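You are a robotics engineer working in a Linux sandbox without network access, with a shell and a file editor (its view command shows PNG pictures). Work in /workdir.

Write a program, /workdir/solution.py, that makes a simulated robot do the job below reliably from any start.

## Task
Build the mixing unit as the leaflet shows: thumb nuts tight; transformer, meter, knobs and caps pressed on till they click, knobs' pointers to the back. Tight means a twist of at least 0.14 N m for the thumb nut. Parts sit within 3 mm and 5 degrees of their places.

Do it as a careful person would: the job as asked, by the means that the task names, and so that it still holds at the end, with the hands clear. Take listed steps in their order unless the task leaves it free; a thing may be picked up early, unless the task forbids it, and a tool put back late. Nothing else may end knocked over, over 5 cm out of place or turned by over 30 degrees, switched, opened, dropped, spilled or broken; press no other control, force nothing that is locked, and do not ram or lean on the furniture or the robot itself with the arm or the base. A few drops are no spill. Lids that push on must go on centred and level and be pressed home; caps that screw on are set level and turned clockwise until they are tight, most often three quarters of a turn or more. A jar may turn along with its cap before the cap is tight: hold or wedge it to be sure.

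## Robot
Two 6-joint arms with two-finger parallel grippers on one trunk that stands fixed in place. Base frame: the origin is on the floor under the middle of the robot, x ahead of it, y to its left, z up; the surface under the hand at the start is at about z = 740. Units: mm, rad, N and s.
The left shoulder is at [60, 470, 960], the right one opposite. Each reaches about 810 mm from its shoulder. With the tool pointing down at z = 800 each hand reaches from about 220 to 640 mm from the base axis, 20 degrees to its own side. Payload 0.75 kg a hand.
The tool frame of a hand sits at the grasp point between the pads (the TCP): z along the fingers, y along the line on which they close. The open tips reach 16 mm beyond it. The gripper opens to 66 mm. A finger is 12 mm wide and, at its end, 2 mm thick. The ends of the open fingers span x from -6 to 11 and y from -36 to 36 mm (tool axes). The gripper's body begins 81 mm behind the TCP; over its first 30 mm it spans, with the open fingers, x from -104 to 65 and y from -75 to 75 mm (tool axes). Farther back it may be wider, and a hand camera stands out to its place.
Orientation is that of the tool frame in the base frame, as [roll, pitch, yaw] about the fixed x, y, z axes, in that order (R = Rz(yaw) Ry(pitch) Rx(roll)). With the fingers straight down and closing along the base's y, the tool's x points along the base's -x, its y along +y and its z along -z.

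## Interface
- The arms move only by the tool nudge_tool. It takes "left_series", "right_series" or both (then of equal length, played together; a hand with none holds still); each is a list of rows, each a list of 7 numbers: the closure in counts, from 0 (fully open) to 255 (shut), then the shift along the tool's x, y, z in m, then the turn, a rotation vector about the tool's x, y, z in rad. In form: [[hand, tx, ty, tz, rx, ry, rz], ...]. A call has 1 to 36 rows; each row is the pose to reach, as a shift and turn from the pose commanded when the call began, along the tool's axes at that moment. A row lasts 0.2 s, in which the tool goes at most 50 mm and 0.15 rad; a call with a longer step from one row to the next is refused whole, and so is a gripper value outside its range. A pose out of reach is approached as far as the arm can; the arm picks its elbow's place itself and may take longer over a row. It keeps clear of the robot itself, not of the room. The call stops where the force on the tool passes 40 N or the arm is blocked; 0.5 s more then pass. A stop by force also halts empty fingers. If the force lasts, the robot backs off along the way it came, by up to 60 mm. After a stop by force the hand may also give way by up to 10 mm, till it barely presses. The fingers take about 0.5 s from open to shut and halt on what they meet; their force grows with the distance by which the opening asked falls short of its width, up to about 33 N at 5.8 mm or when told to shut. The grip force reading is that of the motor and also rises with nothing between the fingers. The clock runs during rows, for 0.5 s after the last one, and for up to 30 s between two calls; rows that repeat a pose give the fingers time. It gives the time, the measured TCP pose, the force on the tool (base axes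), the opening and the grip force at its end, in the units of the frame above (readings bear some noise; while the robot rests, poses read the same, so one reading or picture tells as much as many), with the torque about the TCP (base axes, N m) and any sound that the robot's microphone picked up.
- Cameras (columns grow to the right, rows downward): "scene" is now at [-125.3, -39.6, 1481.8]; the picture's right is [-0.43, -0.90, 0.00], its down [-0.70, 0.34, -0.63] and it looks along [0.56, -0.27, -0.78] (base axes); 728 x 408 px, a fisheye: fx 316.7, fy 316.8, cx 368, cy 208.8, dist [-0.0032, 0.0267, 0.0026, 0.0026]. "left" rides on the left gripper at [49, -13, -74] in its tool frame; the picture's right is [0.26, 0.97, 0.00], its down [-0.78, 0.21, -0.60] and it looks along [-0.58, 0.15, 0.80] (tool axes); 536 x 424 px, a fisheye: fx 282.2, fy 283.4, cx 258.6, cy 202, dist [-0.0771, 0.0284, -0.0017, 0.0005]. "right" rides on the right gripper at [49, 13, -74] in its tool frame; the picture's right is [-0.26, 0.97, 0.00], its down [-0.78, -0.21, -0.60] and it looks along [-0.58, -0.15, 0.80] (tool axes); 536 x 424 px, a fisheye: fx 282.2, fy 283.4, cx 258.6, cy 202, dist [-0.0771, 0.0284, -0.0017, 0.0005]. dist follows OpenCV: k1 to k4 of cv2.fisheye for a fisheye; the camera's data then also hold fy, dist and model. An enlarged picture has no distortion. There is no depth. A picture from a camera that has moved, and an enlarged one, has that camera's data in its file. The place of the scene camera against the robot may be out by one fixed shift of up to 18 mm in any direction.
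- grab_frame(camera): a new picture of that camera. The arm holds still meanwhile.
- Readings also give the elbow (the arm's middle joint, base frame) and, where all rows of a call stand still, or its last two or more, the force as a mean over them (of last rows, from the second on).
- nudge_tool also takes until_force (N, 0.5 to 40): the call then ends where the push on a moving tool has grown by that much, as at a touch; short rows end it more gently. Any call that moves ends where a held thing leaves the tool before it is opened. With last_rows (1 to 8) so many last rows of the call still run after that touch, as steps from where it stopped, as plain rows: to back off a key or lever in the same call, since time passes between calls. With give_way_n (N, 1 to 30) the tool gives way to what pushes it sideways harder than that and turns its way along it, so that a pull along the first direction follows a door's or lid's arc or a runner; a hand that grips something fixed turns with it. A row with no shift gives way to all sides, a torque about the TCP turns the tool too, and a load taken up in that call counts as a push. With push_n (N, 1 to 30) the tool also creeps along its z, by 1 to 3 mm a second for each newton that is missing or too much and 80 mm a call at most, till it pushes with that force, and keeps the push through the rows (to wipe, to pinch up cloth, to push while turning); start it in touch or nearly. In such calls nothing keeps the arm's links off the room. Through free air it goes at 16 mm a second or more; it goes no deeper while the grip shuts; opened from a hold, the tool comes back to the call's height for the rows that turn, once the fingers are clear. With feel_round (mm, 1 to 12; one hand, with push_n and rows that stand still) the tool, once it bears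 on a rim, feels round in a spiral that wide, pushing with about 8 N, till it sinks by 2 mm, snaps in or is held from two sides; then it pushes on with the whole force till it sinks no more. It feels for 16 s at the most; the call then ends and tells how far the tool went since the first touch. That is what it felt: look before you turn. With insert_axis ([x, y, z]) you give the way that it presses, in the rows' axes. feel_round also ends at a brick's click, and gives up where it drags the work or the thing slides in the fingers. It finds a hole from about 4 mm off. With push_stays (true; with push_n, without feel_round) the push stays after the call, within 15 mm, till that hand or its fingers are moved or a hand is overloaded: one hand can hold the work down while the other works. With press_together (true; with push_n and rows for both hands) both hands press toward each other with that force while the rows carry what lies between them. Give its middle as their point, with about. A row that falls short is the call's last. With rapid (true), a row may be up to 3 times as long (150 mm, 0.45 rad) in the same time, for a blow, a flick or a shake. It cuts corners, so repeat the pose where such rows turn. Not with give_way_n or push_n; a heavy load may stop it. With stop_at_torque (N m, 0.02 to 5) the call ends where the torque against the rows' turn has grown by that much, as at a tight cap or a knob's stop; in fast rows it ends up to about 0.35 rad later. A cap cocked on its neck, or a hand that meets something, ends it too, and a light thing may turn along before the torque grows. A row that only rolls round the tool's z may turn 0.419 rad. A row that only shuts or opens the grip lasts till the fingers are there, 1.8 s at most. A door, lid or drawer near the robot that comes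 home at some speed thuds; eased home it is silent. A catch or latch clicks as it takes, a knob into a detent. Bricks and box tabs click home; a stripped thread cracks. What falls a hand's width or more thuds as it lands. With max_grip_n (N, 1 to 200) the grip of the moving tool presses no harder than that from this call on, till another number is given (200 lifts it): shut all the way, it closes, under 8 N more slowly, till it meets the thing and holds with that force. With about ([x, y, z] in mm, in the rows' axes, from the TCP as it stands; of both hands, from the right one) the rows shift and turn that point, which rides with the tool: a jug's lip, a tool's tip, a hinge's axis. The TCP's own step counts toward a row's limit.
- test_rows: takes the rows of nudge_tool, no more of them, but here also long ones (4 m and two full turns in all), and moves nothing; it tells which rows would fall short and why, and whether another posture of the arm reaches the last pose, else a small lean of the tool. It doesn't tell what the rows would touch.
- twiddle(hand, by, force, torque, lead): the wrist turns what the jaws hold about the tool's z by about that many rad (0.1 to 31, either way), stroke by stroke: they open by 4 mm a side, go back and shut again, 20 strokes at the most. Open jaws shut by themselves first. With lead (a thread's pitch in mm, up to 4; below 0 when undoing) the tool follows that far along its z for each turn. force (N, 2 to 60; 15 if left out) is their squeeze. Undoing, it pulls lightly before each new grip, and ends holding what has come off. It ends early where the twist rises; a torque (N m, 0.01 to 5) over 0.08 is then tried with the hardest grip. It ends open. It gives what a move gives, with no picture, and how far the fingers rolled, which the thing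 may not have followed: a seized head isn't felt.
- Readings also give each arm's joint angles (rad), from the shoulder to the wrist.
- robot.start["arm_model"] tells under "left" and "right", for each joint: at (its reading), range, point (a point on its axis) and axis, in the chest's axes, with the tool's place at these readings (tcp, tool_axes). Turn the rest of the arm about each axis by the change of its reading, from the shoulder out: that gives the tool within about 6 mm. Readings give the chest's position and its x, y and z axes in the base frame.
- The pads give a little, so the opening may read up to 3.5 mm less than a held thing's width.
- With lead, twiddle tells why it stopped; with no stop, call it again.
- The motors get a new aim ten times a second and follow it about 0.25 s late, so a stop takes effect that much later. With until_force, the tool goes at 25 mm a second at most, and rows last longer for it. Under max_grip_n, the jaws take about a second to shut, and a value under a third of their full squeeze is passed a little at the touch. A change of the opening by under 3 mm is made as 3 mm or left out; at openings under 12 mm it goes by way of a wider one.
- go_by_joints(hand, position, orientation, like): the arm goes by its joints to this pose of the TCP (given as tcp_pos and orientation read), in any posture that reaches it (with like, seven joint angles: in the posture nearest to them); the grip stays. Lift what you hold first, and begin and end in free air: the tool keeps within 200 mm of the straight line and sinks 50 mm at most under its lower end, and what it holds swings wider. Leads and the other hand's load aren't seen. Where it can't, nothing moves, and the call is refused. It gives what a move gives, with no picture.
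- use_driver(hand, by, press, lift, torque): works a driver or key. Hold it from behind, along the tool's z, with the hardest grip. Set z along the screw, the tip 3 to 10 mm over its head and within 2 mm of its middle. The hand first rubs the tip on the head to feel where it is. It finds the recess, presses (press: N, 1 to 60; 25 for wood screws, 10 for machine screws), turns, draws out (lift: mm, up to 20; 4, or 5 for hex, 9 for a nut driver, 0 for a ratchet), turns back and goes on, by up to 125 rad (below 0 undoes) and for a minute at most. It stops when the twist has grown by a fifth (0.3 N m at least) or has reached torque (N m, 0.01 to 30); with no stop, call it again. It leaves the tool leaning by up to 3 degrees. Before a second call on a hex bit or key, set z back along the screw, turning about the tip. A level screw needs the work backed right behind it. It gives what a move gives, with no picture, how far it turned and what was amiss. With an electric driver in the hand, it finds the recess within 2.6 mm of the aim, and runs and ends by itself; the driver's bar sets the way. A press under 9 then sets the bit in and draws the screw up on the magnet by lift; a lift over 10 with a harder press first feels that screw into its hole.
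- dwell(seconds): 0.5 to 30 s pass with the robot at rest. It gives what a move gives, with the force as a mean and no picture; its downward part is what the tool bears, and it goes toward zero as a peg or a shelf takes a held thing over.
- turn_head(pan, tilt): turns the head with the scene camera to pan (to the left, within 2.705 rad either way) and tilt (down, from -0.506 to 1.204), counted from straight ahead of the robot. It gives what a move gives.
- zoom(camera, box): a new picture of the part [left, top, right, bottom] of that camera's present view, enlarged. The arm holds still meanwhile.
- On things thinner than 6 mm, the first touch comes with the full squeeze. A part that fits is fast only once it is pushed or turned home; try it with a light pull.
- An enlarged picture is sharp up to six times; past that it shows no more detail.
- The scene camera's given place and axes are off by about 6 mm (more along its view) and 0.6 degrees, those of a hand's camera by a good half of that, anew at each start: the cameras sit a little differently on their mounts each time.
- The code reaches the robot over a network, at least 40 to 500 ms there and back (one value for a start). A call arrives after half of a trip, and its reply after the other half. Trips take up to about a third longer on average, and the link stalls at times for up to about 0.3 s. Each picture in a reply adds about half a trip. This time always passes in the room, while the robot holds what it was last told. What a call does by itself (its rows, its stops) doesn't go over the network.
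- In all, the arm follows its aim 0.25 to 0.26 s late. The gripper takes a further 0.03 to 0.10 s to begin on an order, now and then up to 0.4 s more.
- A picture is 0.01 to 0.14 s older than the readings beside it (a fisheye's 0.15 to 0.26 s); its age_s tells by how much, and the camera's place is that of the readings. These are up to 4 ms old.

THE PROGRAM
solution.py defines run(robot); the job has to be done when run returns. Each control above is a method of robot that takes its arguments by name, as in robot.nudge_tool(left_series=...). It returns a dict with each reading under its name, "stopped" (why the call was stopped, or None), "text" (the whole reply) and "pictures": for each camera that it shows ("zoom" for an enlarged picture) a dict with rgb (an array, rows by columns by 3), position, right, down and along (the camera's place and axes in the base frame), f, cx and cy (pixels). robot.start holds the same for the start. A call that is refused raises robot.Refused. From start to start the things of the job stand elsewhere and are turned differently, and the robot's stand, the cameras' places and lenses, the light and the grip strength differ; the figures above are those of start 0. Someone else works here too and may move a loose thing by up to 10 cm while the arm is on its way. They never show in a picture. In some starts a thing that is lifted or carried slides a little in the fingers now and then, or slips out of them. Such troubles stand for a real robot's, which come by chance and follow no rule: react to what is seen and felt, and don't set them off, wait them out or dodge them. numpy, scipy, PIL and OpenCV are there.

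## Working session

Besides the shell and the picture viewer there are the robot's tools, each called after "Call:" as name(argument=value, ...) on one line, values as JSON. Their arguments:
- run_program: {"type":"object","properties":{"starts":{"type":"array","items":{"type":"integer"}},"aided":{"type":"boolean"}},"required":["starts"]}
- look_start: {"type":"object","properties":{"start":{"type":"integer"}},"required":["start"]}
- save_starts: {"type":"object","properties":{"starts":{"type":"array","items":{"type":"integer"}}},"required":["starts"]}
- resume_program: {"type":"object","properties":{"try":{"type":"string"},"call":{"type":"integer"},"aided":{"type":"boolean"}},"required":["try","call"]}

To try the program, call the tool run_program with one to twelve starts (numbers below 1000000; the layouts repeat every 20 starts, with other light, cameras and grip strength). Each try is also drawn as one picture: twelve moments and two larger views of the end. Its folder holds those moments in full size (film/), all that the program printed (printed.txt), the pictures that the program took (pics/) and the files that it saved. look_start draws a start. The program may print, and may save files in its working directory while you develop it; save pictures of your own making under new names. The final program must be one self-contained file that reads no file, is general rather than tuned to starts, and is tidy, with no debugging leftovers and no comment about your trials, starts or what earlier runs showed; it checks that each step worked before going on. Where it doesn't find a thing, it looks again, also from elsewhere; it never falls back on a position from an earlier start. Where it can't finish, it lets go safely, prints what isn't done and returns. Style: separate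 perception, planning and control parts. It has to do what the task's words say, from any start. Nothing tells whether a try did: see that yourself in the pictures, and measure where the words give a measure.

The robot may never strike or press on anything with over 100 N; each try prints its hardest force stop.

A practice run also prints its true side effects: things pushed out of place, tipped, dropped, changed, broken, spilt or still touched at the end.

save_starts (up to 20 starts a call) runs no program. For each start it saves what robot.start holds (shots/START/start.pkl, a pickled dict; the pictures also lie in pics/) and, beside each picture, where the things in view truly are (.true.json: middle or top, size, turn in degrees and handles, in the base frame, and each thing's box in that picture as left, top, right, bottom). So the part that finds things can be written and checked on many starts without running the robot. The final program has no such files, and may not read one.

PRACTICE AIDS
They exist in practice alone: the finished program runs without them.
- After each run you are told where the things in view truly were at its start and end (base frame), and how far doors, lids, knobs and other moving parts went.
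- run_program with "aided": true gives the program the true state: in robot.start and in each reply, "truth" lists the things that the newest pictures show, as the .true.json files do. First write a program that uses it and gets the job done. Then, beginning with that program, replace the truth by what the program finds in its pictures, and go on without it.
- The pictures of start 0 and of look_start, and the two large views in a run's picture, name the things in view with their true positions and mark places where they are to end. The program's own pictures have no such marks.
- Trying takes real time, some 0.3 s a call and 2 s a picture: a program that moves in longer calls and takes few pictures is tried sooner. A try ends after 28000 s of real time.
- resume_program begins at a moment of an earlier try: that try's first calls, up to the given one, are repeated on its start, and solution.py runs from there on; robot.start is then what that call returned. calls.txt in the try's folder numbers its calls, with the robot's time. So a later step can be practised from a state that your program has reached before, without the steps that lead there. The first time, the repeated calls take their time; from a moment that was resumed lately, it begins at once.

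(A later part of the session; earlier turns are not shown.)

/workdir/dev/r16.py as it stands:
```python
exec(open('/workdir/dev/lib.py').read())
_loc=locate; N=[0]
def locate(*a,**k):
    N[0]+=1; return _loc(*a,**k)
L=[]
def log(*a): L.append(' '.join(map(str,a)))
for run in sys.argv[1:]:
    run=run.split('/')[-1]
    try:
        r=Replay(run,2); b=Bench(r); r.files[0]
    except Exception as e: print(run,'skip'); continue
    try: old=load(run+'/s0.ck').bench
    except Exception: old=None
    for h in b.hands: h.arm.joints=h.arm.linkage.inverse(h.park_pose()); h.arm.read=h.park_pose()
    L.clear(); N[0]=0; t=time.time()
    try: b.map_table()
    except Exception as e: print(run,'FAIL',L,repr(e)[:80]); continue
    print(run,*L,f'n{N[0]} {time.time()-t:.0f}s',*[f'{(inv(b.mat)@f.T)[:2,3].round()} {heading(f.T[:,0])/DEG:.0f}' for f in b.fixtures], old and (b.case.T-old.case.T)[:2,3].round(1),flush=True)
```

```bash
cd /workdir && cat src/h_control.py
```

```text
# =====================================================================================
# Control: moving one soft arm to true poses
# =====================================================================================

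STIFFNESS = np.array([90.0, 330.0, 300.0, 25.0, 130.0, 10.0])
SCATTER = np.array([0.9, 1.5, 3.0, 1.5, 2.5, 1.7]) * 1e-3
NO_LOAD = (np.zeros(3), np.zeros(3))
ROW_SHIFT, ROW_TURN, MOST_ROWS = 48.0, 0.14, 36


class Arm:
    """One arm with its hand. Its joints stop short of their aims, so each move allows for that lag."""

    def __init__(self, robot, name):
        self.robot, self.name = robot, name
        self.linkage = Linkage(name)
        self.calibration = Calibration(self.linkage)
        self.reply = robot.start
        self.read = self.aim = self._read_pose()
        self.aim_is_known = False
        self.closure = 0
        self.trim = np.zeros((2, 6))
        self.load = NO_LOAD
        self.clicks = 0

    def reading(self, key):
        return self.reply[f"{self.name}_{key}"]

    def _read_pose(self):
        return pose(Rotation.from_euler("xyz", self.reading("orientation")).as_matrix(), self.reading("tcp_pos"))

    def _take(self, reply, aim):
        """Notes a reply; gives whether the call ran freely to its end."""
        self.reply = reply
        self.read = self._read_pose()
        self.aim = self.read if reply["stopped"] else aim
        self.aim_is_known &= not reply["stopped"]
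        self.clicks += any(sound in reply["text"].lower() for sound in ("click", "snap"))
        return not reply["stopped"] and "leant on" not in reply["text"]

    @property
    def joints(self):
        return self.linkage.inverse(self.read)

    @property
    def tool(self):
        return self.calibration.true_pose(self.joints)

    @property
    def shoulder(self):
        return self.linkage.shoulder + self.calibration.errors[:3]

    @property
    def opening(self):
        return self.reading("opening")

    def jacobian(self, q, point):
        origins, axes, read = self.linkage.frames(q)
        return twists(origins, axes, apply(read, point))

    def give(self, q, point, force):
        """How far each joint yields to a force in N on a point of the tool."""
        return force @ self.jacobian(q, point)[:3] / 1000 / STIFFNESS

    def lag(self, q, way):
        """Where each joint comes to rest against its aim when it moves this way (1, -1, or 0 for not at all)."""
        reach = norm(self.linkage.wrist_offset(self.linkage.forward(q))[:2])
        sag = np.array([0, 4.5 + 0.0335 * reach, 5, 0, 1, 0]) * 1e-3 + self.give(q, *self.load)
        friction = np.array([2.3, 4.5 + 0.018 * reach, 6, 2.8, 4, 2.5]) * 1e-3
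        return sag - way * friction + ((1 + way) * self.trim[0] + (1 - way) * self.trim[1]) / 2

    def send(self, aims, **options):
        """Runs rows to these commanded poses, with more rows where a step is too long."""
        path = [self.aim]
        for T in aims:
            shift, turn = gap(T, path[-1])
            n = int(max(shift / ROW_SHIFT, turn / ROW_TURN) / (3 if options.get("rapid") else 1)) + 1
            path += [blend(path[-1], T, k / n) for k in range(1, n + 1)]
        for first in range(1, len(path), MOST_ROWS):
            chunk = path[first:first + MOST_ROWS]
            rows = [[int(self.closure), *(D[:3, 3] / 1000).tolist(), *rotvec(D).tolist()]
                    for D in inv(self.aim) @ np.array(chunk)]
            if not self._take(self.robot.nudge_tool(**{f"{self.name}_series": rows}, **options), chunk[-1]):
                return False
        return True

    def set_aim_anew(self):
        """Rows count from the aim, which drifts, and is unknown after a stop. A move by the joints to where they are sets it."""
        q = self.joints
        aim = self.linkage.forward(q - self.lag(q, 0))
        with suppress(self.robot.Refused):
            reply = self.robot.go_by_joints(hand=self.name, position=aim[:3, 3].tolist(), like=np.insert(q, 2, 0).tolist(),
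                                            orientation=Rotation.from_matrix(aim[:3, :3]).as_euler("xyz").tolist())
            self.aim_is_known = True
            self._take(reply, aim)

    def swing(self, stops):
        """Goes through free air, by the joints' straight way from one stop to the next; gives whether it got there."""
        path, self.aim_is_known = [self.joints], False
        for q in stops:
            poses = [self.linkage.forward(between) for between in np.linspace(path[-1], q, 9)]
            shift, turn = np.sum([gap(a, b) for a, b in zip(poses, poses[1:])], 0)
            rows = max(shift / 55, turn / 0.22) + min(max(shift / 10, turn / 0.05), 3)
            path += list(path[-1] + np.outer(1 - np.cos(np.linspace(0, np.pi, int(rows) + 2)[1:]), q - path[-1]) / 2)
        return self.follow(path[1:], free=False, rapid=True) and gap(self.read, poses[-1])[0] < 20

    def follow(self, path, free=True, **options):
        """Leads the joints along a path. At its end the aims go to the middle of the friction, where nothing creeps."""
        if not self.aim_is_known:
            self.set_aim_anew()
        stops = np.array([self.joints, *path])
        ways = np.sign(np.diff(stops, axis=0)) * (np.ptp(stops, axis=0) > 3e-4)
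        aims = [q - self.lag(q, way) for q, way in zip([*stops, stops[-1]], [ways[0], *ways, 0])]
        done = self.send([self.linkage.forward(q) for q in aims], **options)
        if done and free and self.aim_is_known:
            miss = np.clip(self.joints - stops[-1], -0.01, 0.01)
            self.trim += 0.3 * miss * np.array([ways[-1] >= 0, ways[-1] <= 0])
        return done

    def glide(self, T, stride=12.0, **how):
        """Goes straight to a true pose, and slows down towards it."""
        start = self.tool
        shift, turn = gap(T, start)
        shares = 1 - np.linspace(1, 0, int(max(shift, 200 * turn) / stride) + 3)[1:] ** 2
        return self.follow([self.calibration.joints_for(blend(start, T, share)) for share in shares], **how)

    def settle(self, T, point=PAD, lever=25.0, within=0.35, tries=16, for_dip=False):
        """Sets a point of the tool right, or right for a dip, with the few joints that do it best.

        A turn counts as much as it moves something lever mm from the point. Each try comes out a little by chance.
        """
        for tried in range(tries):
            q = self.joints
            J = self.jacobian(q, point)
            weights = np.diag([1, 1, 0.35 if for_dip else 0.6, lever / 2, lever / 2, lever])
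            weights[:2, 2] = -J[:2, 1] / J[2, 1] * for_dip
            wanted = weights @ difference(T @ pose(p=point), self.tool @ pose(p=point))
            choices = []
            for used in grid(*[(0, 1)] * 6):
                A = weights @ J * used
                step = np.linalg.solve(A.T @ A + 100 * np.eye(6), A.T @ wanted)
                choices.append((norm(A @ step - wanted) ** 2 + norm(A * SCATTER) ** 2 + 100 * step @ step, step))
            step = min(choices, key=lambda choice: choice[0])[1]
            log('      settle', wanted, step * 1e3)
            if norm(wanted) < within * (1 + tried / 8) or not step.any():
                break
            self.follow([q + 0.7 * step, q + step])

    def dipped(self, q, depth):
        """The joints after the shoulder alone has lowered the tool; no other move is as true to its line."""
        return q - np.eye(6)[1] * depth / self.jacobian(q, PAD)[2, 1]

    def before_dip(self, T, depth):
        return self.calibration.true_pose(self.dipped(self.calibration.joints_for(T), -depth))

    def dip(self, depth):
        q = self.joints
        return self.follow([self.dipped(q, d) for d in np.linspace(0, depth, int(abs(depth) / 2.5) + 2)[1:]], free=False)

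    def sink(self, depth):
        """Goes straight down from where it is, as far as it can."""
        return self.glide(shifted(self.tool, -depth * EZ), 4.0, free=False)

    def work_down(self, shift, radii):
        """Makes a shift with a small circling, which frees what catches on an edge."""
        T, shares = self.tool, np.linspace(0, 1, 22)[1:]
        circling = [rz(4 * np.pi * s) @ EX * (*radii, 0) * min(1, 5 * (1 - s)) for s in shares]
        path = [shifted(T, round_about + shift * min(1, 1.5 * s)) for s, round_about in zip(shares, circling)]
        return self.follow([self.calibration.joints_for(P) for P in path], free=False)

    def press(self, T, force):
        """Goes down to a true pose just below, bears on with about so many N, and eases off."""
        q = self.calibration.joints_for(T)
        give = self.give(q, PAD, -force * EZ)
        way = np.tanh((q - self.calibration.joints_for(shifted(T, EZ * 5))) / 0.002)
        aims = [q - self.lag(q, way) + share * give for share in (0, 0.25, 0.5, 0.75, 1, 1, 1, 0.5)]
        return self.send([self.linkage.forward(aim) for aim in [*aims, q - self.lag(q, 0)]])

    def spin(self, T, centre, angle, shift=np.zeros(3), pace=0.38):
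        """Turns the hand from a true pose, clockwise about the upright through a point, and shifts it on the way."""
        shares = np.linspace(0, 1, int(abs(angle) / pace) + 2)[1:]
        path = [self.calibration.joints_for(shifted(turned(T, rz(-angle * s), centre), shift * s)) for s in shares]
        return self.follow(path, free=False, rapid=True)

    def twist(self, T):
        """Turns the hand on to a true pose; gives the torque against that in N m."""
        self.follow([self.calibration.joints_for(T)] * 2, free=False)
        return self.reading("torque")[2]

    def open_to(self, opening):
        self.closure = int(np.clip(round(255 * (1 - opening / FULL_OPENING)), 0, 255))
        self.send([self.aim] * 3)

    def shut(self):
        self.open_to(0.0)
        return self.opening
```

```bash
cd /workdir && sed -i 's/h.arm.joints=h.arm.linkage.inverse(h.park_pose()); //' dev/r16.py
(python3 dev/r16.py runs/042* runs/037_start[23]00* > /tmp/a.txt 2>&1 &  python3 dev/r16.py runs/035* runs/037_start1* runs/034* > /tmp/b.txt 2>&1; wait); cat /tmp/a.txt /tmp/b.txt | cut -c1-200
```

```text
042_start201 map 0.93 [0.78, 0.85, 0.98] n24 6s [11. -1.] 0 [ 76. 304.] 0 [  71. -301.] 0 [-0.1  0.1]
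042_start203 map 0.92 [0.84, 0.86, 0.98] n20 5s [11. -1.] 0 [ 76. 304.] 0 [  72. -300.] 0 [0.2 0. ]
042_start204 map 0.94 [0.77, 0.85, 0.98] n24 5s [11. -1.] -180 [ 76. 304.] 0 [  71. -301.] 0 [-0.1  0. ]
042_start206 map 0.92 [0.79, 0.84, 0.97] n24 6s [11. -3.] -0 [ 76. 302.] -0 [  71. -302.] -0 None
042_start207 map 0.89 [0.84, 0.85, 0.95] n54 9s [11. -1.] 0 [ 76. 304.] 0 [  72. -300.] 0 [ 1.3 -1.8]
042_start208 map 0.88 [0.79, 0.86, 0.97] n20 5s [11. -1.] 0 [ 76. 304.] 0 [  71. -301.] 0 [ 0.1 -0.1]
042_start209 map 0.89 [0.79, 0.86, 0.98] n24 5s [11. -1.] -0 [ 76. 304.] -0 [  71. -301.] -0 [-0.   0.1]
042_start210 map 0.93 [0.81, 0.85, 0.98] n24 5s [11. -1.] 0 [ 76. 304.] 0 [  71. -301.] 0 [ 0.1 -0. ]
042_start213 map 0.89 [0.77, 0.87, 0.95] n18 4s [11. -1.] -0 [ 76. 304.] -0 [  72. -300.] -0 [0.1 0.1]
042_start214 map 0.89 [0.83, 0.88, 0.98] n24 5s [12. -1.] -0 [ 76. 304.] -0 [  72. -301.] -0 [0.2 0.1]
037_start2001 map 0.92 [0.8, 0.85, 0.98] n24 5s [11. -1.] -0 [ 76. 304.] -0 [  71. -301.] -0 [-0.1 -0.1]
037_start2004 map 0.92 [0.83, 0.85, 0.98] n24 5s [11. -1.] 1 [ 76. 304.] 1 [  71. -301.] 1 [-0. -0.]
037_start3007 map 0.91 [0.83, 0.88, 0.98] n24 5s [11. -1.] -0 [ 76. 304.] -0 [  72. -300.] -0 [0.1 0.1]
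037_start3009 map 0.92 [0.82, 0.86, 0.97] n24 5s [11. -1.] 0 [ 76. 304.] 0 [  71. -301.] 0 [-0.   0.1]
035_start162 map 0.91 [0.79, 0.85, 0.98] n24 6s [11. -1.] 0 [ 76. 304.] 0 [  72. -301.] 0 [-0.1  0.1]
035_start165 map 0.91 [0.81, 0.86, 0.99] n20 5s [11. -1.] -1 [ 76. 304.] -1 [  72. -301.] -1 [-0.3 -0.2]
035_start166 map 0.92 [0.84, 0.88, 0.97] n28 6s [11. -3.] 0 [ 76. 302.] 0 [  72. -303.] 0 [ 2.2 -2. ]
035_start171 map 0.95 [0.81, 0.85, 0.98] n24 6s [11. -1.] -0 [ 76. 304.] -0 [  71. -300.] -0 [-0.1 -0. ]
037_start162 map 0.91 [0.81, 0.85, 0.98] n24 6s [11. -1.] 0 [ 76. 304.] 0 [  72. -301.] 0 [1.1 0.5]
037_start165 map 0.91 [0.81, 0.86, 0.99] n20 5s [11. -1.] -1 [ 76. 304.] -1 [  72. -301.] -1 [-0.3 -0.1]
037_start166 map 0.92 [0.81, 0.88, 0.96] n28 6s [11. -1.] 0 [ 76. 304.] 0 [  71. -301.] 0 [ 0.3 -2.3]
037_start172 map 0.93 [0.85, 0.87, 0.98] n24 5s [11. -3.] -1 [ 76. 302.] -1 [  72. -302.] -1 [-1.2 -0.3]
037_start175 map 0.94 [0.76, 0.85, 0.99] n146 22s [11. -1.] -0 [ 76. 304.] -0 [  71. -300.] -0 [-0.1  0. ]
037_start180 map 0.91 [0.85, 0.87, 0.97] n22 5s [11. -3.] -0 [ 76. 302.] -0 [  71. -302.] -0 [0.2 0.2]
034_start140 map 0.91 [0.84, 0.87, 0.97] n22 5s [11. -3.] -0 [ 76. 302.] -0 [  71. -302.] -0 [-0. -0.]
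034_start141 map 0.92 [0.81, 0.87, 0.98] n24 5s [11. -1.] -0 [ 76. 304.] -0 [  71. -301.] -0 [-0.2 -0.1]
034_start142 map 0.91 [0.81, 0.85, 0.98] n24 5s [11. -2.] 1 [ 76. 303.] 1 [  72. -301.] 1 [ 0.6 -0.5]
034_start143 map 0.92 [0.82, 0.87, 0.99] n24 4s [11. -1.] -0 [ 76. 304.] -0 [  71. -301.] -0 [-0.1 -0.1]
034_start145 map 0.9 [0.83, 0.86, 0.98] n20 4s [11. -1.] -0 [ 76. 304.] -0 [  72. -301.] -0 [0.  0.1]
034_start151 map 0.94 [0.82, 0.87, 0.98] n20 4s [11. -0.] -0 [ 76. 305.] 0 [  71. -300.] -0 [-0.1  0.1]
```

```bash
cd /workdir && cat src/n_hand.py
```

```text
# =====================================================================================
# Control: what a hand does with its arm and its camera
# =====================================================================================

SEARCH = [(0, 0), (0, 0), (0.9, 0), (-0.9, 0), (0, 0.9), (0, -0.9), (0, 0), (1.1, 1.1), (-1.1, -1.1), (1.1, -1.1),
          (-1.1, 1.1)]
CARRY_HEIGHTS = (112.0, 100.0, 88.0, 76.0)
PRESSES = (8, 15, 22, 29, 35)
HARDEST_SHOVE = 22.0
ENTERED = 1.2
BEARING_TORQUE, TIGHT = 0.13, 0.21


class Hand:
    def __init__(self, bench, name):
        self.bench, self.name = bench, name
        self.arm = Arm(bench.robot, name)
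        self.camera = HandCamera(bench.robot, self.arm)
        self.parked = False
        self.held = self.hold = self.grip = None

    # ----- free air -----

    def park_pose(self):
        return drawn_in(self.arm, (-60 if self.name == "left" else -100) * DEG, 185, 1000)

    def draw_back(self):
        """Clears the head's view before anything is known: first straight back from the walls, then in."""
        self.arm.send([shifted(self.arm.aim, (-120, 15 * self.arm.linkage.sense, 0))])
        self.arm.swing([self.arm.linkage.inverse(self.park_pose())])
        self.parked = True

    def park(self):
        if not self.parked:
            self._go(self.park_pose())
            self.parked = True

    def travel(self, goal):
        """Goes through free air to a pose, with the other arm out of the way."""
        for other in self.bench.hands:
            if other is not self:
                other.park()
        self.parked = False
        self._go(goal)

    def _go(self, goal):
        load = [apply(self.hold, self.held.shape.rows[::8, :3])] if self.held else []
        stops = route(self.arm, goal, self.bench.obstacles(), load)
        if stops is None:
            raise Trouble("there is no free way for the arm")
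        if not self.arm.swing([self.arm.calibration.joints_for(T) for T in stops]):
            raise Trouble("the arm was stopped on its way")

    def glide(self, T):
        if not self.arm.glide(T):
            raise Trouble("the hand was stopped on its way")

    def rise(self):
        self.glide(clear_above(self.arm.tool, self.arm.opening, self.bench.obstacles()))

    def calibrate(self):
        """Learns where the camera sits, and where the hand truly is, from looks at the large things."""
        arm, camera = self.arm, self.camera
        arm.calibration, camera.mount = Calibration(arm.linkage), camera.given_mount
        views = calibration_views(arm, camera.mount, self.bench.fixtures, self.bench.obstacles(), 10)
        self.travel(views[0][1])
        fingers = []
        for opening in (46, 30, 14):
            arm.open_to(opening)
            fingers.append(camera.finger_view())
        score = camera.find_mount(fingers)
        log('mount', score, difference(camera.mount, camera.given_mount) * SC)
        if score < 0.6:
            raise Trouble(f"the {self.name} camera does not make out its fingers")
        arm.open_to(0)
        shots = []
        for fixture, T in views:
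            self.travel(T)
            shots.append((fixture, fixture.T, camera.wide().in_frame(arm.tool), arm.joints))
        self.bench.look_from_head()
        if any(gap(fixture.T, T)[0] > 3 for fixture, T, *_ in shots):
            raise Trouble("something was moved during the calibration")
        for reach, rolls in ((45, (-0.05, 0, 0.05)), (20, (0,)), (8, (0,))):
            sightings = []
            for fixture, T, picture, q in shots:
                view = picture.in_frame(inv(arm.calibration.true_pose(q)))
                fit = locate(fixture.shape, T, [view], [8, 8, 8, 0.05, 0.05, 0.05], reach, rolls, view.camera[:3, 3])
                if fit.score > 0.6:
                    sightings.append((q, T @ inv(fit.T) @ view.camera))
            misfits = arm.calibration.learn(sightings, camera.mount) if sightings else np.zeros(0)
            log('misfits', misfits, 'hand', arm.calibration.errors[18:] * SC)
        if (misfits < 3.5).sum() < max(5, 0.7 * len(shots)):
            raise Trouble(f"the {self.name} camera does not see things where the head saw them")

    # ----- looks -----

    def sight(self, fixture, wide=None):
        """The pose of the case, the board or the panel as the hand sees it from where it is."""
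        wide = wide or self.camera.wide()
        fits, sigma = [], ASKEW if fixture.askew else [6, 6, 2, 0.012, 0.012, 0.04]
        for reach, rolls in ((12, (0,)), (50, (0, 0.06, -0.06, 0.13, -0.13))):
            if not fits or fits[0].score < fixture.sure:
                fits.append(locate(fixture.shape, fixture.T, [wide], sigma, reach, rolls))
        fit = max(fits, key=lambda fit: fit.score)
        log('    sight', fixture.name, [round(f.score, 2) for f in fits], fit.count, difference(fit.T, fixture.T) * SC)
        snap(wide, [(fixture.shape, fit.T)], 'sight')
        if fit.score < max(fixture.sure - 0.09, 0.6) or fit.count < 60:
            raise Trouble(f"the {fixture.name} is not where it was")
        fixture.T = fit.T if fixture.askew else laid_flat(fit.T)
        return fit.T

    def close_up(self, point, width):
        return self.camera.enlarged(self.camera.wide(), point, width)

    def follow_up(self, thing):
        """Where a thing lies just now, as seen from over it."""
        if isinstance(thing, Fixture):
            return self.sight(thing)
        picture = self.close_up(thing.centre, 70)
        fit = track(thing.kind, thing.T, picture, [4, 4, 0.8, 0.02, 0.02, 0.2], 7)
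        log('    track', round(fit.score, 2), difference(fit.T, thing.T) * SC)
        snap(picture, [(thing.shape, fit.T)], 'track')
        if fit.score < 0.55:
            raise Trouble(f"the {thing.name} is not where it was")
        thing.T = nearest_turn(thing.period, fit.T, thing.T)
        return thing.T

    def check_hold(self, also=None):
        """Measures how the held thing lies in the hand; gives a wide picture and a close one that also shows a point."""
        if self.arm.opening < self.grip.width - 4.5:
            raise Trouble(f"the {self.held.name} has slipped out of the fingers")
        wide, tool = self.camera.wide(), self.arm.tool
        if isinstance(self.held, Fixture):
            close = wide
            picture = wide.in_frame(tool)
            fit = fit_held(self.held, self.hold, picture)
        else:
            middle = apply(tool @ self.hold, self.held.kind.middle)
            close = self.camera.enlarged(wide, *((middle, 62) if also is None else (0.6 * middle + 0.4 * also, 85)))
            picture = close.in_frame(tool)
            fit = track(self.held.kind, self.hold, picture, [2, 0.5, 0.8, 0.02, 0.04, 0.1], 4)
            fit.T = nearest_turn(self.held.period, fit.T, self.hold)
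        log('    hold', round(fit.score, 2), difference(fit.T @ inv(self.hold) @ pose(p=PAD), pose(p=PAD)) * SC, self.arm.opening)
        snap(picture, [(self.held.shape, fit.T)], 'hold')
        if fit.score < (self.held.sure - 0.15 if close is wide else 0.45):
            raise Trouble(f"the {self.held.name} is not in the hand as it should be")
        self.hold = fit.T
        for picture in (wide, close):
            picture.blockers = picture.blockers + [(self.held.shape, tool @ self.hold, 1.5)]
        return wide, close

    # ----- taking and leaving -----

    def grasp(self, thing, grip):
        """Comes down on a thing and shuts the fingers on it; gives the pose that the tool was meant to have for that."""
        arm = self.arm
        thing.inspected = False
        planned, T = thing.T, thing.T @ grip.coming
        for _ in range(3):
            self.travel(clear_above(T, grip.opening, self.bench.obstacles()))
            arm.open_to(grip.opening)
            seen, before = self.follow_up(thing), T
            T = turned(planned @ grip.coming, rz(rotvec(seen @ inv(planned))[2]), apply(planned @ grip.coming, PAD))
            T = shifted(T, apply(seen @ grip.coming, PAD) - apply(T, PAD))
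            if gap(seen, planned)[1] > 0.3 or arm_room(arm, T, self.bench.obstacles()) < 7 or joint_room(arm, T) < -1:
                raise Trouble(f"the {thing.name} does not lie as it seemed to")
            if gap(T, before)[0] < 10:
                break
        self.glide(shifted(T, way_up(T) * 14))
        self.glide(shifted(T, way_up(T) * 1.0))
        arm.settle(T, within=1.3, tries=2)
        log('    at grip', difference(arm.tool @ pose(p=PAD), T @ pose(p=PAD)) * SC)
        miss = norm(apply(arm.tool, PAD) - apply(T, PAD))
        if grip.sink:
            arm.dip(arm.tool[2, 3] - T[2, 3] + grip.sink)
        if miss > 4.5 or not -4 < arm.shut() - grip.width < 2.5:
            log('    shut', arm.opening, grip.width)
            arm.open_to(grip.opening)
            self.rise()
            raise Trouble(f"the fingers did not close on the {thing.name} as they should")
        self.held, self.grip = thing, grip
        self.hold = as_held(grip, inv(arm.tool) @ seen)
        return T

    def take(self, thing, grip):
        T = self.grasp(thing, grip)
        if isinstance(thing, Fixture):
            self.arm.load = (self.hold[:3, 3], -thing.weight * EZ)
            thing.T = thing.home = thing.home if thing.askew else thing.T
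            thing.askew = False
        self.glide(shifted(T, EZ * HOVER))
        self.check_hold()

    def let_go(self):
        """Opens the fingers and rises from what they held."""
        arm = self.arm
        self.held.T = arm.tool @ self.hold
        self.held, arm.load = None, NO_LOAD
        arm.open_to(arm.opening + FINGER_GAP)
        self.rise()

    def put_down(self, goal):
        T = goal @ inv(self.hold)
        (self.glide if isinstance(self.held, Fixture) else self.travel)(shifted(T, EZ * HOVER))
        self.glide(shifted(T, EZ * 5))
        self.arm.dip(self.arm.tool[2, 3] - T[2, 3] + 1.5)
        log('    put', difference(self.arm.tool @ self.hold, goal) * SC)
        self.let_go()

    def back_off(self):
        """Rises clear of the work; with the board or the panel it returns to over where that lay."""
        arm = self.arm
        if self.held and arm.opening < self.grip.width - 4.5:
            if self.held in self.bench.parts:
                self.bench.parts.remove(self.held)
                self.bench.lost_at = arm.tool[:3, 3] * (1, 1, 0) + EZ * MAT_TOP
            self.held, arm.load = None, NO_LOAD
        if isinstance(self.held, Fixture):
            try:
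                self.carry_to(self.held.T)
            except Trouble:
                self.put_back_blindly()
        elif not self.parked and arm.tool[2, 3] < MAT_TOP + 125:
            self.glide(shifted(arm.tool, EZ * (MAT_TOP + 125 - arm.tool[2, 3])))

    def put_back_blindly(self):
        """Takes the board or the panel back to where it lay, however it hangs in the hand."""
        self.hold = shifted(inv(self.grip.G), -self.grip.sink / 2 * EZ)
        high = shifted(self.held.T @ inv(self.hold), EZ * 125)
        self.glide(shifted(self.arm.tool, EZ * (high[2, 3] - self.arm.tool[2, 3])))
        self.glide(high)
        self.put_down(self.held.T)

    def carry_to(self, goal):
        """Levels the board or the panel, and carries it over all that stands on the mat to over a pose."""
        def over(T):
            poses = [laid_flat(T, MAT_TOP + height) @ inv(self.hold) for height in CARRY_HEIGHTS]
            return next((P for P in poses if joint_room(self.arm, P) > 0), poses[-1])

        for _ in range(4):
            hold = self.hold
            self.glide(over(self.arm.tool @ hold))
            self.check_hold()
            if gap(hold, self.hold)[1] < 0.03:
                break
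        self.glide(over(goal))

    def put_aside(self):
        bench, thing = self.bench, self.held
        if isinstance(thing, Fixture):
            places = (shifted(thing.T, d) for d in sorted(grid(*[np.arange(-60, 61, 15)] * 2, [0]), key=norm))
            goal = next((T for T in places if distance_to(bench.things(), footprint(thing, T)) > 6), thing.T)
            self.carry_to(goal)
        else:
            spots = free_spots(bench.right.arm, bench.mat, bench.things(), thing.centre)
            poses, costs = resting_goals(thing.kind, spots)(self.grip)
            costs = costs + awkwardness(self.arm, poses @ inv(self.hold))
            goal = next((poses[i] for i in np.argsort(costs) if can_reach_in(
                self.arm, poses[i] @ inv(self.hold), self.grip.width + FINGER_GAP, bench.obstacles())), thing.T)
        self.put_down(goal)

    # ----- fitting -----

    def height_over(self, seat):
        return (self.arm.tool @ self.hold)[2, 3] - seat[2, 3]

    def dip_into(self, seat, entry, depth, lever, clearance=4.5):
        """Sets the held thing right over a seat, which it meets entry mm higher up, and lowers it by depth from there.

        A first dip through free air shows how much of a dip the shoulder's friction withholds.
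        """
        arm = self.arm
        ready = arm.before_dip(shifted(seat @ inv(self.hold), EZ * entry), clearance)
        if gap(ready, arm.tool)[0] > 4:
            self.glide(ready)
        arm.settle(ready, self.hold[:3, 3], lever, within=0.35 + lever / 1000, for_dip=True)
        arm.dip(self.height_over(seat) - entry - 1.2)
        withheld = np.clip(self.height_over(seat) - entry - 1.2, 0, 3)
        log('      withheld', round(self.height_over(seat) - entry - 1.2, 2), difference(arm.tool @ self.hold, seat)[:2])
        arm.dip(self.height_over(seat) - entry + depth + withheld)

    def enter_fixture(self, place, entry, clearance, aside):
        """Lowers the board or the panel into its place in the case, which shows best when it is so far aside."""
        arm, case, first_hold = self.arm, self.bench.case, self.hold
        for offset in SEARCH:
            self.glide(shifted(case.T @ place @ inv(self.hold), aside + EZ * entry))
            seat = self.sight(case, self.check_hold()[0]) @ place
            self.dip_into(shifted(seat, (*offset, 0)), entry, 4.5, 110.0, clearance)
            self.check_hold()
            log('   dip', offset, difference(arm.tool @ self.hold, seat) * SC, arm.reading('contact_force'))
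            if self.height_over(seat) < entry - 2.3:
                arm.work_down((seat - arm.tool @ self.hold)[:3, 3] * (0.5, 0.5, 1) - EZ, (2, 4))
                self.check_hold()
                log('   sunk', difference(arm.tool @ self.hold, seat) * SC, arm.reading('contact_force'))
                if apply(arm.tool @ self.hold, self.held.corners)[:, 2].max() - seat[2, 3] < 0.6 * entry:
                    return
            self.glide(shifted(arm.tool, EZ * 28))
            self.check_hold()
            if gap(self.hold, first_hold)[1] > 0.13:
                raise Trouble(f"the {self.held.name} has turned in the fingers")
        raise Trouble(f"the {self.held.name} does not go in")

    def enter_part(self, seat, place):
        """Sets the held part on its seat, in the turn that the place has, and pushes it home."""
        arm, case = self.arm, self.bench.case
        shape = seat.shape_on(case.shape)
        caught = seat.entry - ENTERED - 1 if seat.kind is NUT else 0.62 * seat.entry

        def beside():
            T = case.T @ place @ inv(self.hold)
            return shifted(T, EZ * (seat.entry + 12) - unit(T[:3, 0] * (1, 1, 0)) * (seat.kind.size.max() / 2 + 12))

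        def aim():
            self.glide(beside())
            point = apply(case.T @ place, EZ * seat.entry)
            wide, close = self.check_hold(point)
            T = self.sight(case, wide)
            fit = fit_seat(shape, T, close, point)
            log('    seat', round(fit.score, 2), fit.count, difference(fit.T, T)[:3], fit.sigma[:3])
            snap(close, [(shape, fit.T)], 'seat')
            return (fit.T if fit.score > 0.45 else T) @ place

        self.travel(shifted(beside(), EZ * 25))
        for offset in SEARCH:
            if offset == (0, 0):
                T = aim()
            clicks = arm.clicks
            self.dip_into(shifted(T, (*offset, 0)), seat.entry, 3.5, 12.0)
            log('   dip', offset, 'sunk', round(seat.entry - self.height_over(T), 2), difference(arm.tool @ self.hold, T) * SC, arm.reading('contact_force'))
            if self.height_over(T) > seat.entry - ENTERED:
                arm.work_down(-EZ * 2.5, (1.4, 1.4))
                log('   circled', round(seat.entry - self.height_over(T), 2), difference(arm.tool @ self.hold, T) * SC, arm.reading('contact_force'))
            if self.height_over(T) < seat.entry - ENTERED:
                arm.sink(self.height_over(T) - 3 * (seat.kind is NUT))
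                log('   sunk', difference(arm.tool @ self.hold, T) * SC)
                if self.height_over(T) < caught and seat.kind is not NUT:
                    if seat.kind in (KNOB, MASTER) and arm.clicks == clicks:
                        self.turn_pointer(T)
                    if arm.clicks > clicks or self.press(self.height_over(T)):
                        return
                self.check_hold()
                if self.height_over(T) < caught:
                    return
            arm.dip(self.height_over(T) - seat.entry - 3.5)
        raise Trouble(f"the {self.held.name} does not go in")

    def turn_pointer(self, seat):
        """Turns the held knob on its shaft till it points as its seat does."""
        for _ in range(3):
            self.check_hold()
            knob = self.arm.tool @ self.hold
            off = rotvec(knob @ inv(seat))[2]
            log('   pointer', round(off / DEG, 1))
            if abs(off) < 2 * DEG:
                break
            self.arm.spin(self.arm.tool, knob[:3, 3], off)

    def press(self, depth):
        """Presses so far down, harder each time; gives whether something clicked."""
        T, clicks = shifted(self.arm.tool, -EZ * depth), self.arm.clicks
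        for force in PRESSES:
            free = self.arm.press(T, force)
            log('   press', force, difference(self.arm.tool, T) * SC, self.arm.reading('contact_force'), self.arm.clicks - clicks)
            if self.arm.clicks > clicks or not free:
                break
        return self.arm.clicks > clicks

    def come_down(self, point, opening, leans):
        """Brings the fingertips to a point on the unit, with as little turning as there is room for."""
        arm, around = self.arm, self.bench.obstacles(*self.bench.parts)
        poses = np.array([Grip(point, yaw, lean, 0.0).G for yaw in np.arange(0, 360, 15) * DEG for lean in leans])
        costs = awkwardness(arm, poses) + [0.3 * gap(T, arm.tool)[1] for T in poses]
        T = next((T for T in poses[np.argsort(costs)] if can_reach_in(arm, T, opening, around)), None)
        if T is None:
            raise Trouble("the hand can't reach down there")
        self.travel(shifted(T, EZ * HOVER))
        arm.open_to(opening)
        self.glide(shifted(T, EZ * 14))
        self.glide(T)

    def press_top(self, part, depth):
        """Presses with the shut fingers on a part that stands so far proud; gives whether it clicked."""
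        self.come_down(apply(part.T, EZ * (part.kind.height + 3)), 0.0, UPRIGHT_LEANS)
        clicked = self.press(depth + 3)
        self.rise()
        self.arm.open_to(45)
        return clicked

    def look_at_mounted(self, part, seat):
        """The pose of a part against the seat that it has been set on, or None if it is not to be seen there."""
        case = self.bench.case
        wide = self.camera.wide()
        T = self.sight(case, wide) @ seat.place
        close = self.camera.enlarged(wide, apply(T, part.kind.middle), 62)
        close.blockers = close.blockers + [(case.shape, T @ inv(seat.place), -0.3)]
        fits = [track(part.kind, T @ pose(p=EZ * height), close, [0.7, 0.7, 3, 0.015, 0.015, 0.1], 1.5)
                for height in np.linspace(0, seat.entry, 3)]
        fit = max(fits, key=lambda fit: fit.score)
        part.T = nearest_turn(part.kind.period, fit.T, T)
        log('   mounted', part.name, [round(f.score, 2) for f in fits], difference(part.T, T) * SC, [(t['centre'], t['foot_top_z'], t['yaw'], t['tilt']) for t in RB.lasttruth if norm(np.array(t['centre']) - part.centre) < 22 and part.kind.name in t['name']])
        snap(close, [(part.shape, fit.T)], 'mounted')
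        return inv(T) @ part.T if fit.score > 0.6 else None

    def screw_down(self, nut, free):
        """Runs a nut down its stud in strokes and tightens it. It is known to turn freely for so many rad."""
        arm, around, home = self.arm, self.bench.obstacles(), nut.centre
        wide_open = NUT.size[0] + 10

        def round_nut():
            return Grip(nut.centre - EZ * 3.5, heading(-arm.tool[:, 0]), 0.0, 0.0).G

        self.come_down(nut.centre - EZ * 3.5, wide_open, [0.0])
        for _ in range(14):
            arm.spin(round_nut(), nut.centre, free_turn(arm, round_nut(), nut.centre, -1, around))
            fit = track(NUT, nut.T, self.close_up(nut.centre, 70), [3, 3, 1, 0.005, 0.005, 0.1], 6)
            if fit.score < 0.55:
                raise Trouble("the thumb nut is no longer between the fingers")
            nut.T = fit.T
            arm.settle(round_nut(), within=0.7, tries=6)
            if abs(arm.shut() - NUT.size[0]) > 4:
                raise Trouble("the fingers did not close on the thumb nut")
            room = free_turn(arm, arm.tool, nut.centre, 1, around)
            quick = min(room, free)
            if quick:
                back = np.clip(home - nut.centre, (-3, -3, 0), (3, 3, 0)) * (1, 1, 0) * quick / room
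                arm.spin(arm.tool, nut.centre, quick, back - EZ * quick * NUT_LEAD, 0.13)
                free -= quick
            log('   stroke', round(fit.score, 2), nut.centre - home, round(quick, 1), arm.reading('torque'), arm.opening)
            tight = self.tighten(nut.centre, room - quick)
            if arm.opening < NUT.size[0] - 6:
                raise Trouble("the fingers have slipped off the thumb nut")
            arm.open_to(wide_open)
            if tight:
                return self.rise()
        raise Trouble("the thumb nut does not get tight")

    def tighten(self, centre, room):
        """Twists on step by step, for so many rad at most; gives whether the nut has withstood the full twist three times.

        The fingers pass on that much only just after the nut's flats, so the steps are small once something resists.
        """
        arm, start, angle, torques = self.arm, self.arm.tool, 0.0, [0.0]
        while angle < room and arm.opening > NUT.size[0] - 6:
            angle += 0.05 if max(torques[-12:]) > BEARING_TORQUE else 0.17
            torques.append(arm.twist(shifted(turned(start, rz(-angle), centre), -EZ * angle * NUT_LEAD)))
            if sum(torque >= TIGHT for torque in torques[-24:]) >= 3:
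                log('   tighten', round(angle, 1), torques, arm.opening)
                return True
        log('   not tight', round(angle, 1), torques, arm.opening) if angle else None
        return False

    def shove(self, case, goal, way, P):
        """Slides the case one way to a pose, with the open fingers brought against a wall from the pose P in its frame.

        The push grows as the hand falls behind its line. That lies a little high, for a downward push jams the rubber feet.
        """
        arm = self.arm
        self.travel(case.T @ shifted(P, EZ * 45))
        arm.open_to(FULL_OPENING)
        self.glide(self.sight(case) @ P)
        touching = shifted(P, way * 12)
        start, end, way = case.T @ touching, goal @ touching, goal[:3, :3] @ way
        push = np.zeros(3)
        for _ in range(45):
            left = way @ (end - arm.tool)[:3, 3]
            T = shifted(blend(end, start, np.clip((left - 6) / gap(start, end)[0], 0, 1)), 2 * EZ)
            arm.load = (PAD, -push)
            if left < 3 or norm(push) > HARDEST_SHOVE or not arm.glide(T, free=False):
                break
            log('   shove', push, round(left), difference(arm.tool, T) * SC, arm.reading('contact_force'))
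            push += np.clip(0.22 * (T - arm.tool)[:3, 3], -1.5, 1.5)
            push[2] = max(push[2], -1.0)
        arm.load = NO_LOAD
        case.T = laid_flat(arm.tool @ inv(touching))
        self.glide(shifted(arm.tool, -way * 12))
        self.glide(shifted(arm.tool, EZ * 45))
        self.sight(case)
```

```bash
cd /workdir && sed -n 1,135p src/c_things.py
```

```text
# =====================================================================================
# The kit, the hand and the workplace. In a thing's own frame x points to the back,
# y to the left and z up, from the middle of its underside.
# =====================================================================================

TABLE_TOP = 740.0
MAT_TOP = 748.0
MAT_SIZE = (339.0, 878.5)
TABLE_AREA = ((-215.0, -482.0), (160.0, 512.0))
CHANNELS = {"red": 80.0, "yellow": 44.0, "green": 8.0, "blue": -28.0}
GAIN_X = 22.0
MASTER_AT = (-40.0, -74.0)
METER_AT = (28.0, -74.0)
TRANSFORMER_AT = (58.0, 26.0)
FADER_X = -38.0
TANG_X = dict(zip(CHANNELS, (-46.1, -30.1, -52.1, -36.1)))
STUDS = [(77.0, 117.0), (-77.0, -117.0), (77.0, -117.0), (-77.0, 117.0)]
PEGS = [(66.0, 97.0), (66.0, -97.0), (-66.0, 97.0)]
POTS = [(GAIN_X, y) for y in CHANNELS.values()] + [MASTER_AT]
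PANEL_PATCHES = [(*METER_AT, 26.5, 34.5)] + [patch for y in CHANNELS.values() for patch in (
    (-40, y, 51.8, 4.6), (50.4, y - 0.27, 14, 28), (-75.75, y - 0.27, 8.3, 28))]
BOARD_LEVEL, PEG_TOP, PANEL_LEVEL, STUD_TOP = 11.3, 17.0, 43.0, 55.0
CASE_RIM, BOARD_THICKNESS, PANEL_THICKNESS = 42.3, 1.6, 2.5
SHAFT_TOP, TANG_TOP = 46.5, 47.5
NUT_LEAD, NUT_FREE_RUN = 0.8 / (2 * np.pi), 31.0


def mat_shape():
    s = Shape(8.0)
    s.box(0, 0, TABLE_TOP - MAT_TOP, 0, *MAT_SIZE, edges="tb")
    return s


def case_shape(step=2.5):
    s = Shape(step)
    a, b, wall, top, floor = 89.7, 129.6, 2.3, CASE_RIM, 5.6
    s.box(0, 0, 0, floor, 2 * a, 2 * b, edges="")
    for j in (1, -1):
        s.box(0, j * (b - wall / 2), 0, top, 2 * a, wall, edges="")
        s.box(j * (a - wall / 2), 0, 0, top, wall, 2 * b, edges="")
        for i in (1, -1):
            s.line((i * a, j * b, 3), (i * a, j * b, top))
            s.cylinder(i * 66, j * 97, floor, BOARD_LEVEL, 11.7, edges="tb")
    for x, y in STUDS:
        s.cylinder(x, y, floor, PANEL_LEVEL, 10.3, edges="ts")
        s.cylinder(x, y, PANEL_LEVEL, STUD_TOP - 1, 4.9, edges="ts")
        s.circle(x, y, STUD_TOP, 3.0)
    for x, y in PEGS:
        s.cylinder(x, y, BOARD_LEVEL, PEG_TOP - 1, 5.9, edges="s")
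        s.circle(x, y, PEG_TOP, 5.0)
    s.rectangle(0, 0, top, 2 * a, 2 * b)
    s.rectangle(0, 0, top, 2 * (a - wall), 2 * (b - wall))
    s.rectangle(0, 0, floor, 2 * (a - wall), 2 * (b - wall), weight=0.3)
    s.rectangle(0, 0, 3.3, 2 * a, 2 * b, weight=0.3)
    s.loop([(-a - 0.3, y, z) for y, z in ((60, 16.1), (-60, 16.1), (-60, 31), (60, 31))], facing=-EX)
    return s


def board_shape(step=2.5):
    s = Shape(step)
    z = BOARD_THICKNESS
    s.box(0, 0, 0, z, 150, 210, edges="t")
    for x, y in PEGS:
        s.circle(x, y, z, 7.2, facing=EZ)
    for x, y in POTS:
        s.box(x, y, z, 16.6, 15.7, 15.7)
        s.cylinder(x, y, 16.6, 34.9, 8.1)
        s.cylinder(x, y, 34.9, SHAFT_TOP - 1, 5.7)
        s.circle(x, y, SHAFT_TOP, 3.7)
    for colour, y in CHANNELS.items():
        s.box(FADER_X, y, z, 18.6, 59.7, 11.7)
        s.box(TANG_X[colour], y, 18.6, 38.7, 11.9, 2.1, edges="ts")
        s.box(TANG_X[colour], y, 38.7, TANG_TOP - 1.5, 5.7, 2.1, edges="sb")
        s.rectangle(TANG_X[colour], y, TANG_TOP, 4.0, 2.0)
        s.cylinder(4, y - 12, z, 11, 5.5)
    s.cylinder(*TRANSFORMER_AT, z, 8.4, 28.8, edges="tb")
    s.circle(*TRANSFORMER_AT, 8.4, 22.6)
    x, y = METER_AT
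    a, b, wall, slit = 15.3, 19.3, 2.8, 5.1
    for j in (1, -1):
        s.box(x, y + j * (b - wall / 2), z, 9.1, 2 * a, wall, edges="")
        for i in (1, -1):
            s.box(x + i * (a - wall / 2), y + j * (b + slit) / 2, z, 9.1, wall, b - slit, edges="")
        for level in (z, 9.1):
            s.loop([(x + u, y + j * v, level) for u, v in (
                (a, slit), (a, b), (-a, b), (-a, slit), (wall - a, slit), (wall - a, b - wall),
                (a - wall, b - wall), (a - wall, slit))])
    return s


def panel_shape():
    s = Shape(2.5)
    z = PANEL_THICKNESS
    s.box(0, 0, 0, z, 180, 260, edges="t")
    for x, y in STUDS:
        s.circle(x, y, z, 5.9, facing=EZ)
    for x, y in POTS:
        s.circle(x, y, z, 10.2, facing=EZ)
    for x, y, length, width in PANEL_PATCHES:
        s.rectangle(x, y, z, length, width, facing=EZ)
    for y in (117, -117):
        s.box(0, y, 28.5, 36.5, 72, 8, edges="")
        for x in (32, -32):
            s.cylinder(x, y, z, 28.5, 8, edges="s")
    return s


def room_shape():
    """The table, the door jamb on its left and the leaning leaflet, in the frame of the mat."""
    s = Shape(1.0)
    s.box(0, 0, -500, TABLE_TOP - MAT_TOP, 2000, 2000, edges="")
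    s.box(0, 0, -500, 0, *MAT_SIZE, edges="")
    s.box(462, 618, -500, 1500, 1000, 160, edges="")
    for low in range(0, 280, 40):
        s.box(284 + 0.4 * low, 0, low, low + 40, 200, 440, edges="")
    return s


def stand_shape():
    s = Shape(1.0)
    s.box(-200, 0, 0, 835, 790, 1400, edges="")
    return s


MAT, CASE, BOARD, PANEL = mat_shape(), case_shape(), board_shape(), panel_shape()
ROOM, STAND = room_shape(), stand_shape()


class Kind:
    """A kind of small part.

    Its plain body, a box or a cylinder from the height low to the top, is what a search looks for. The whole
    shape then tells which way round the part is; a turn by period about its axis leaves it as it was.
    """
```

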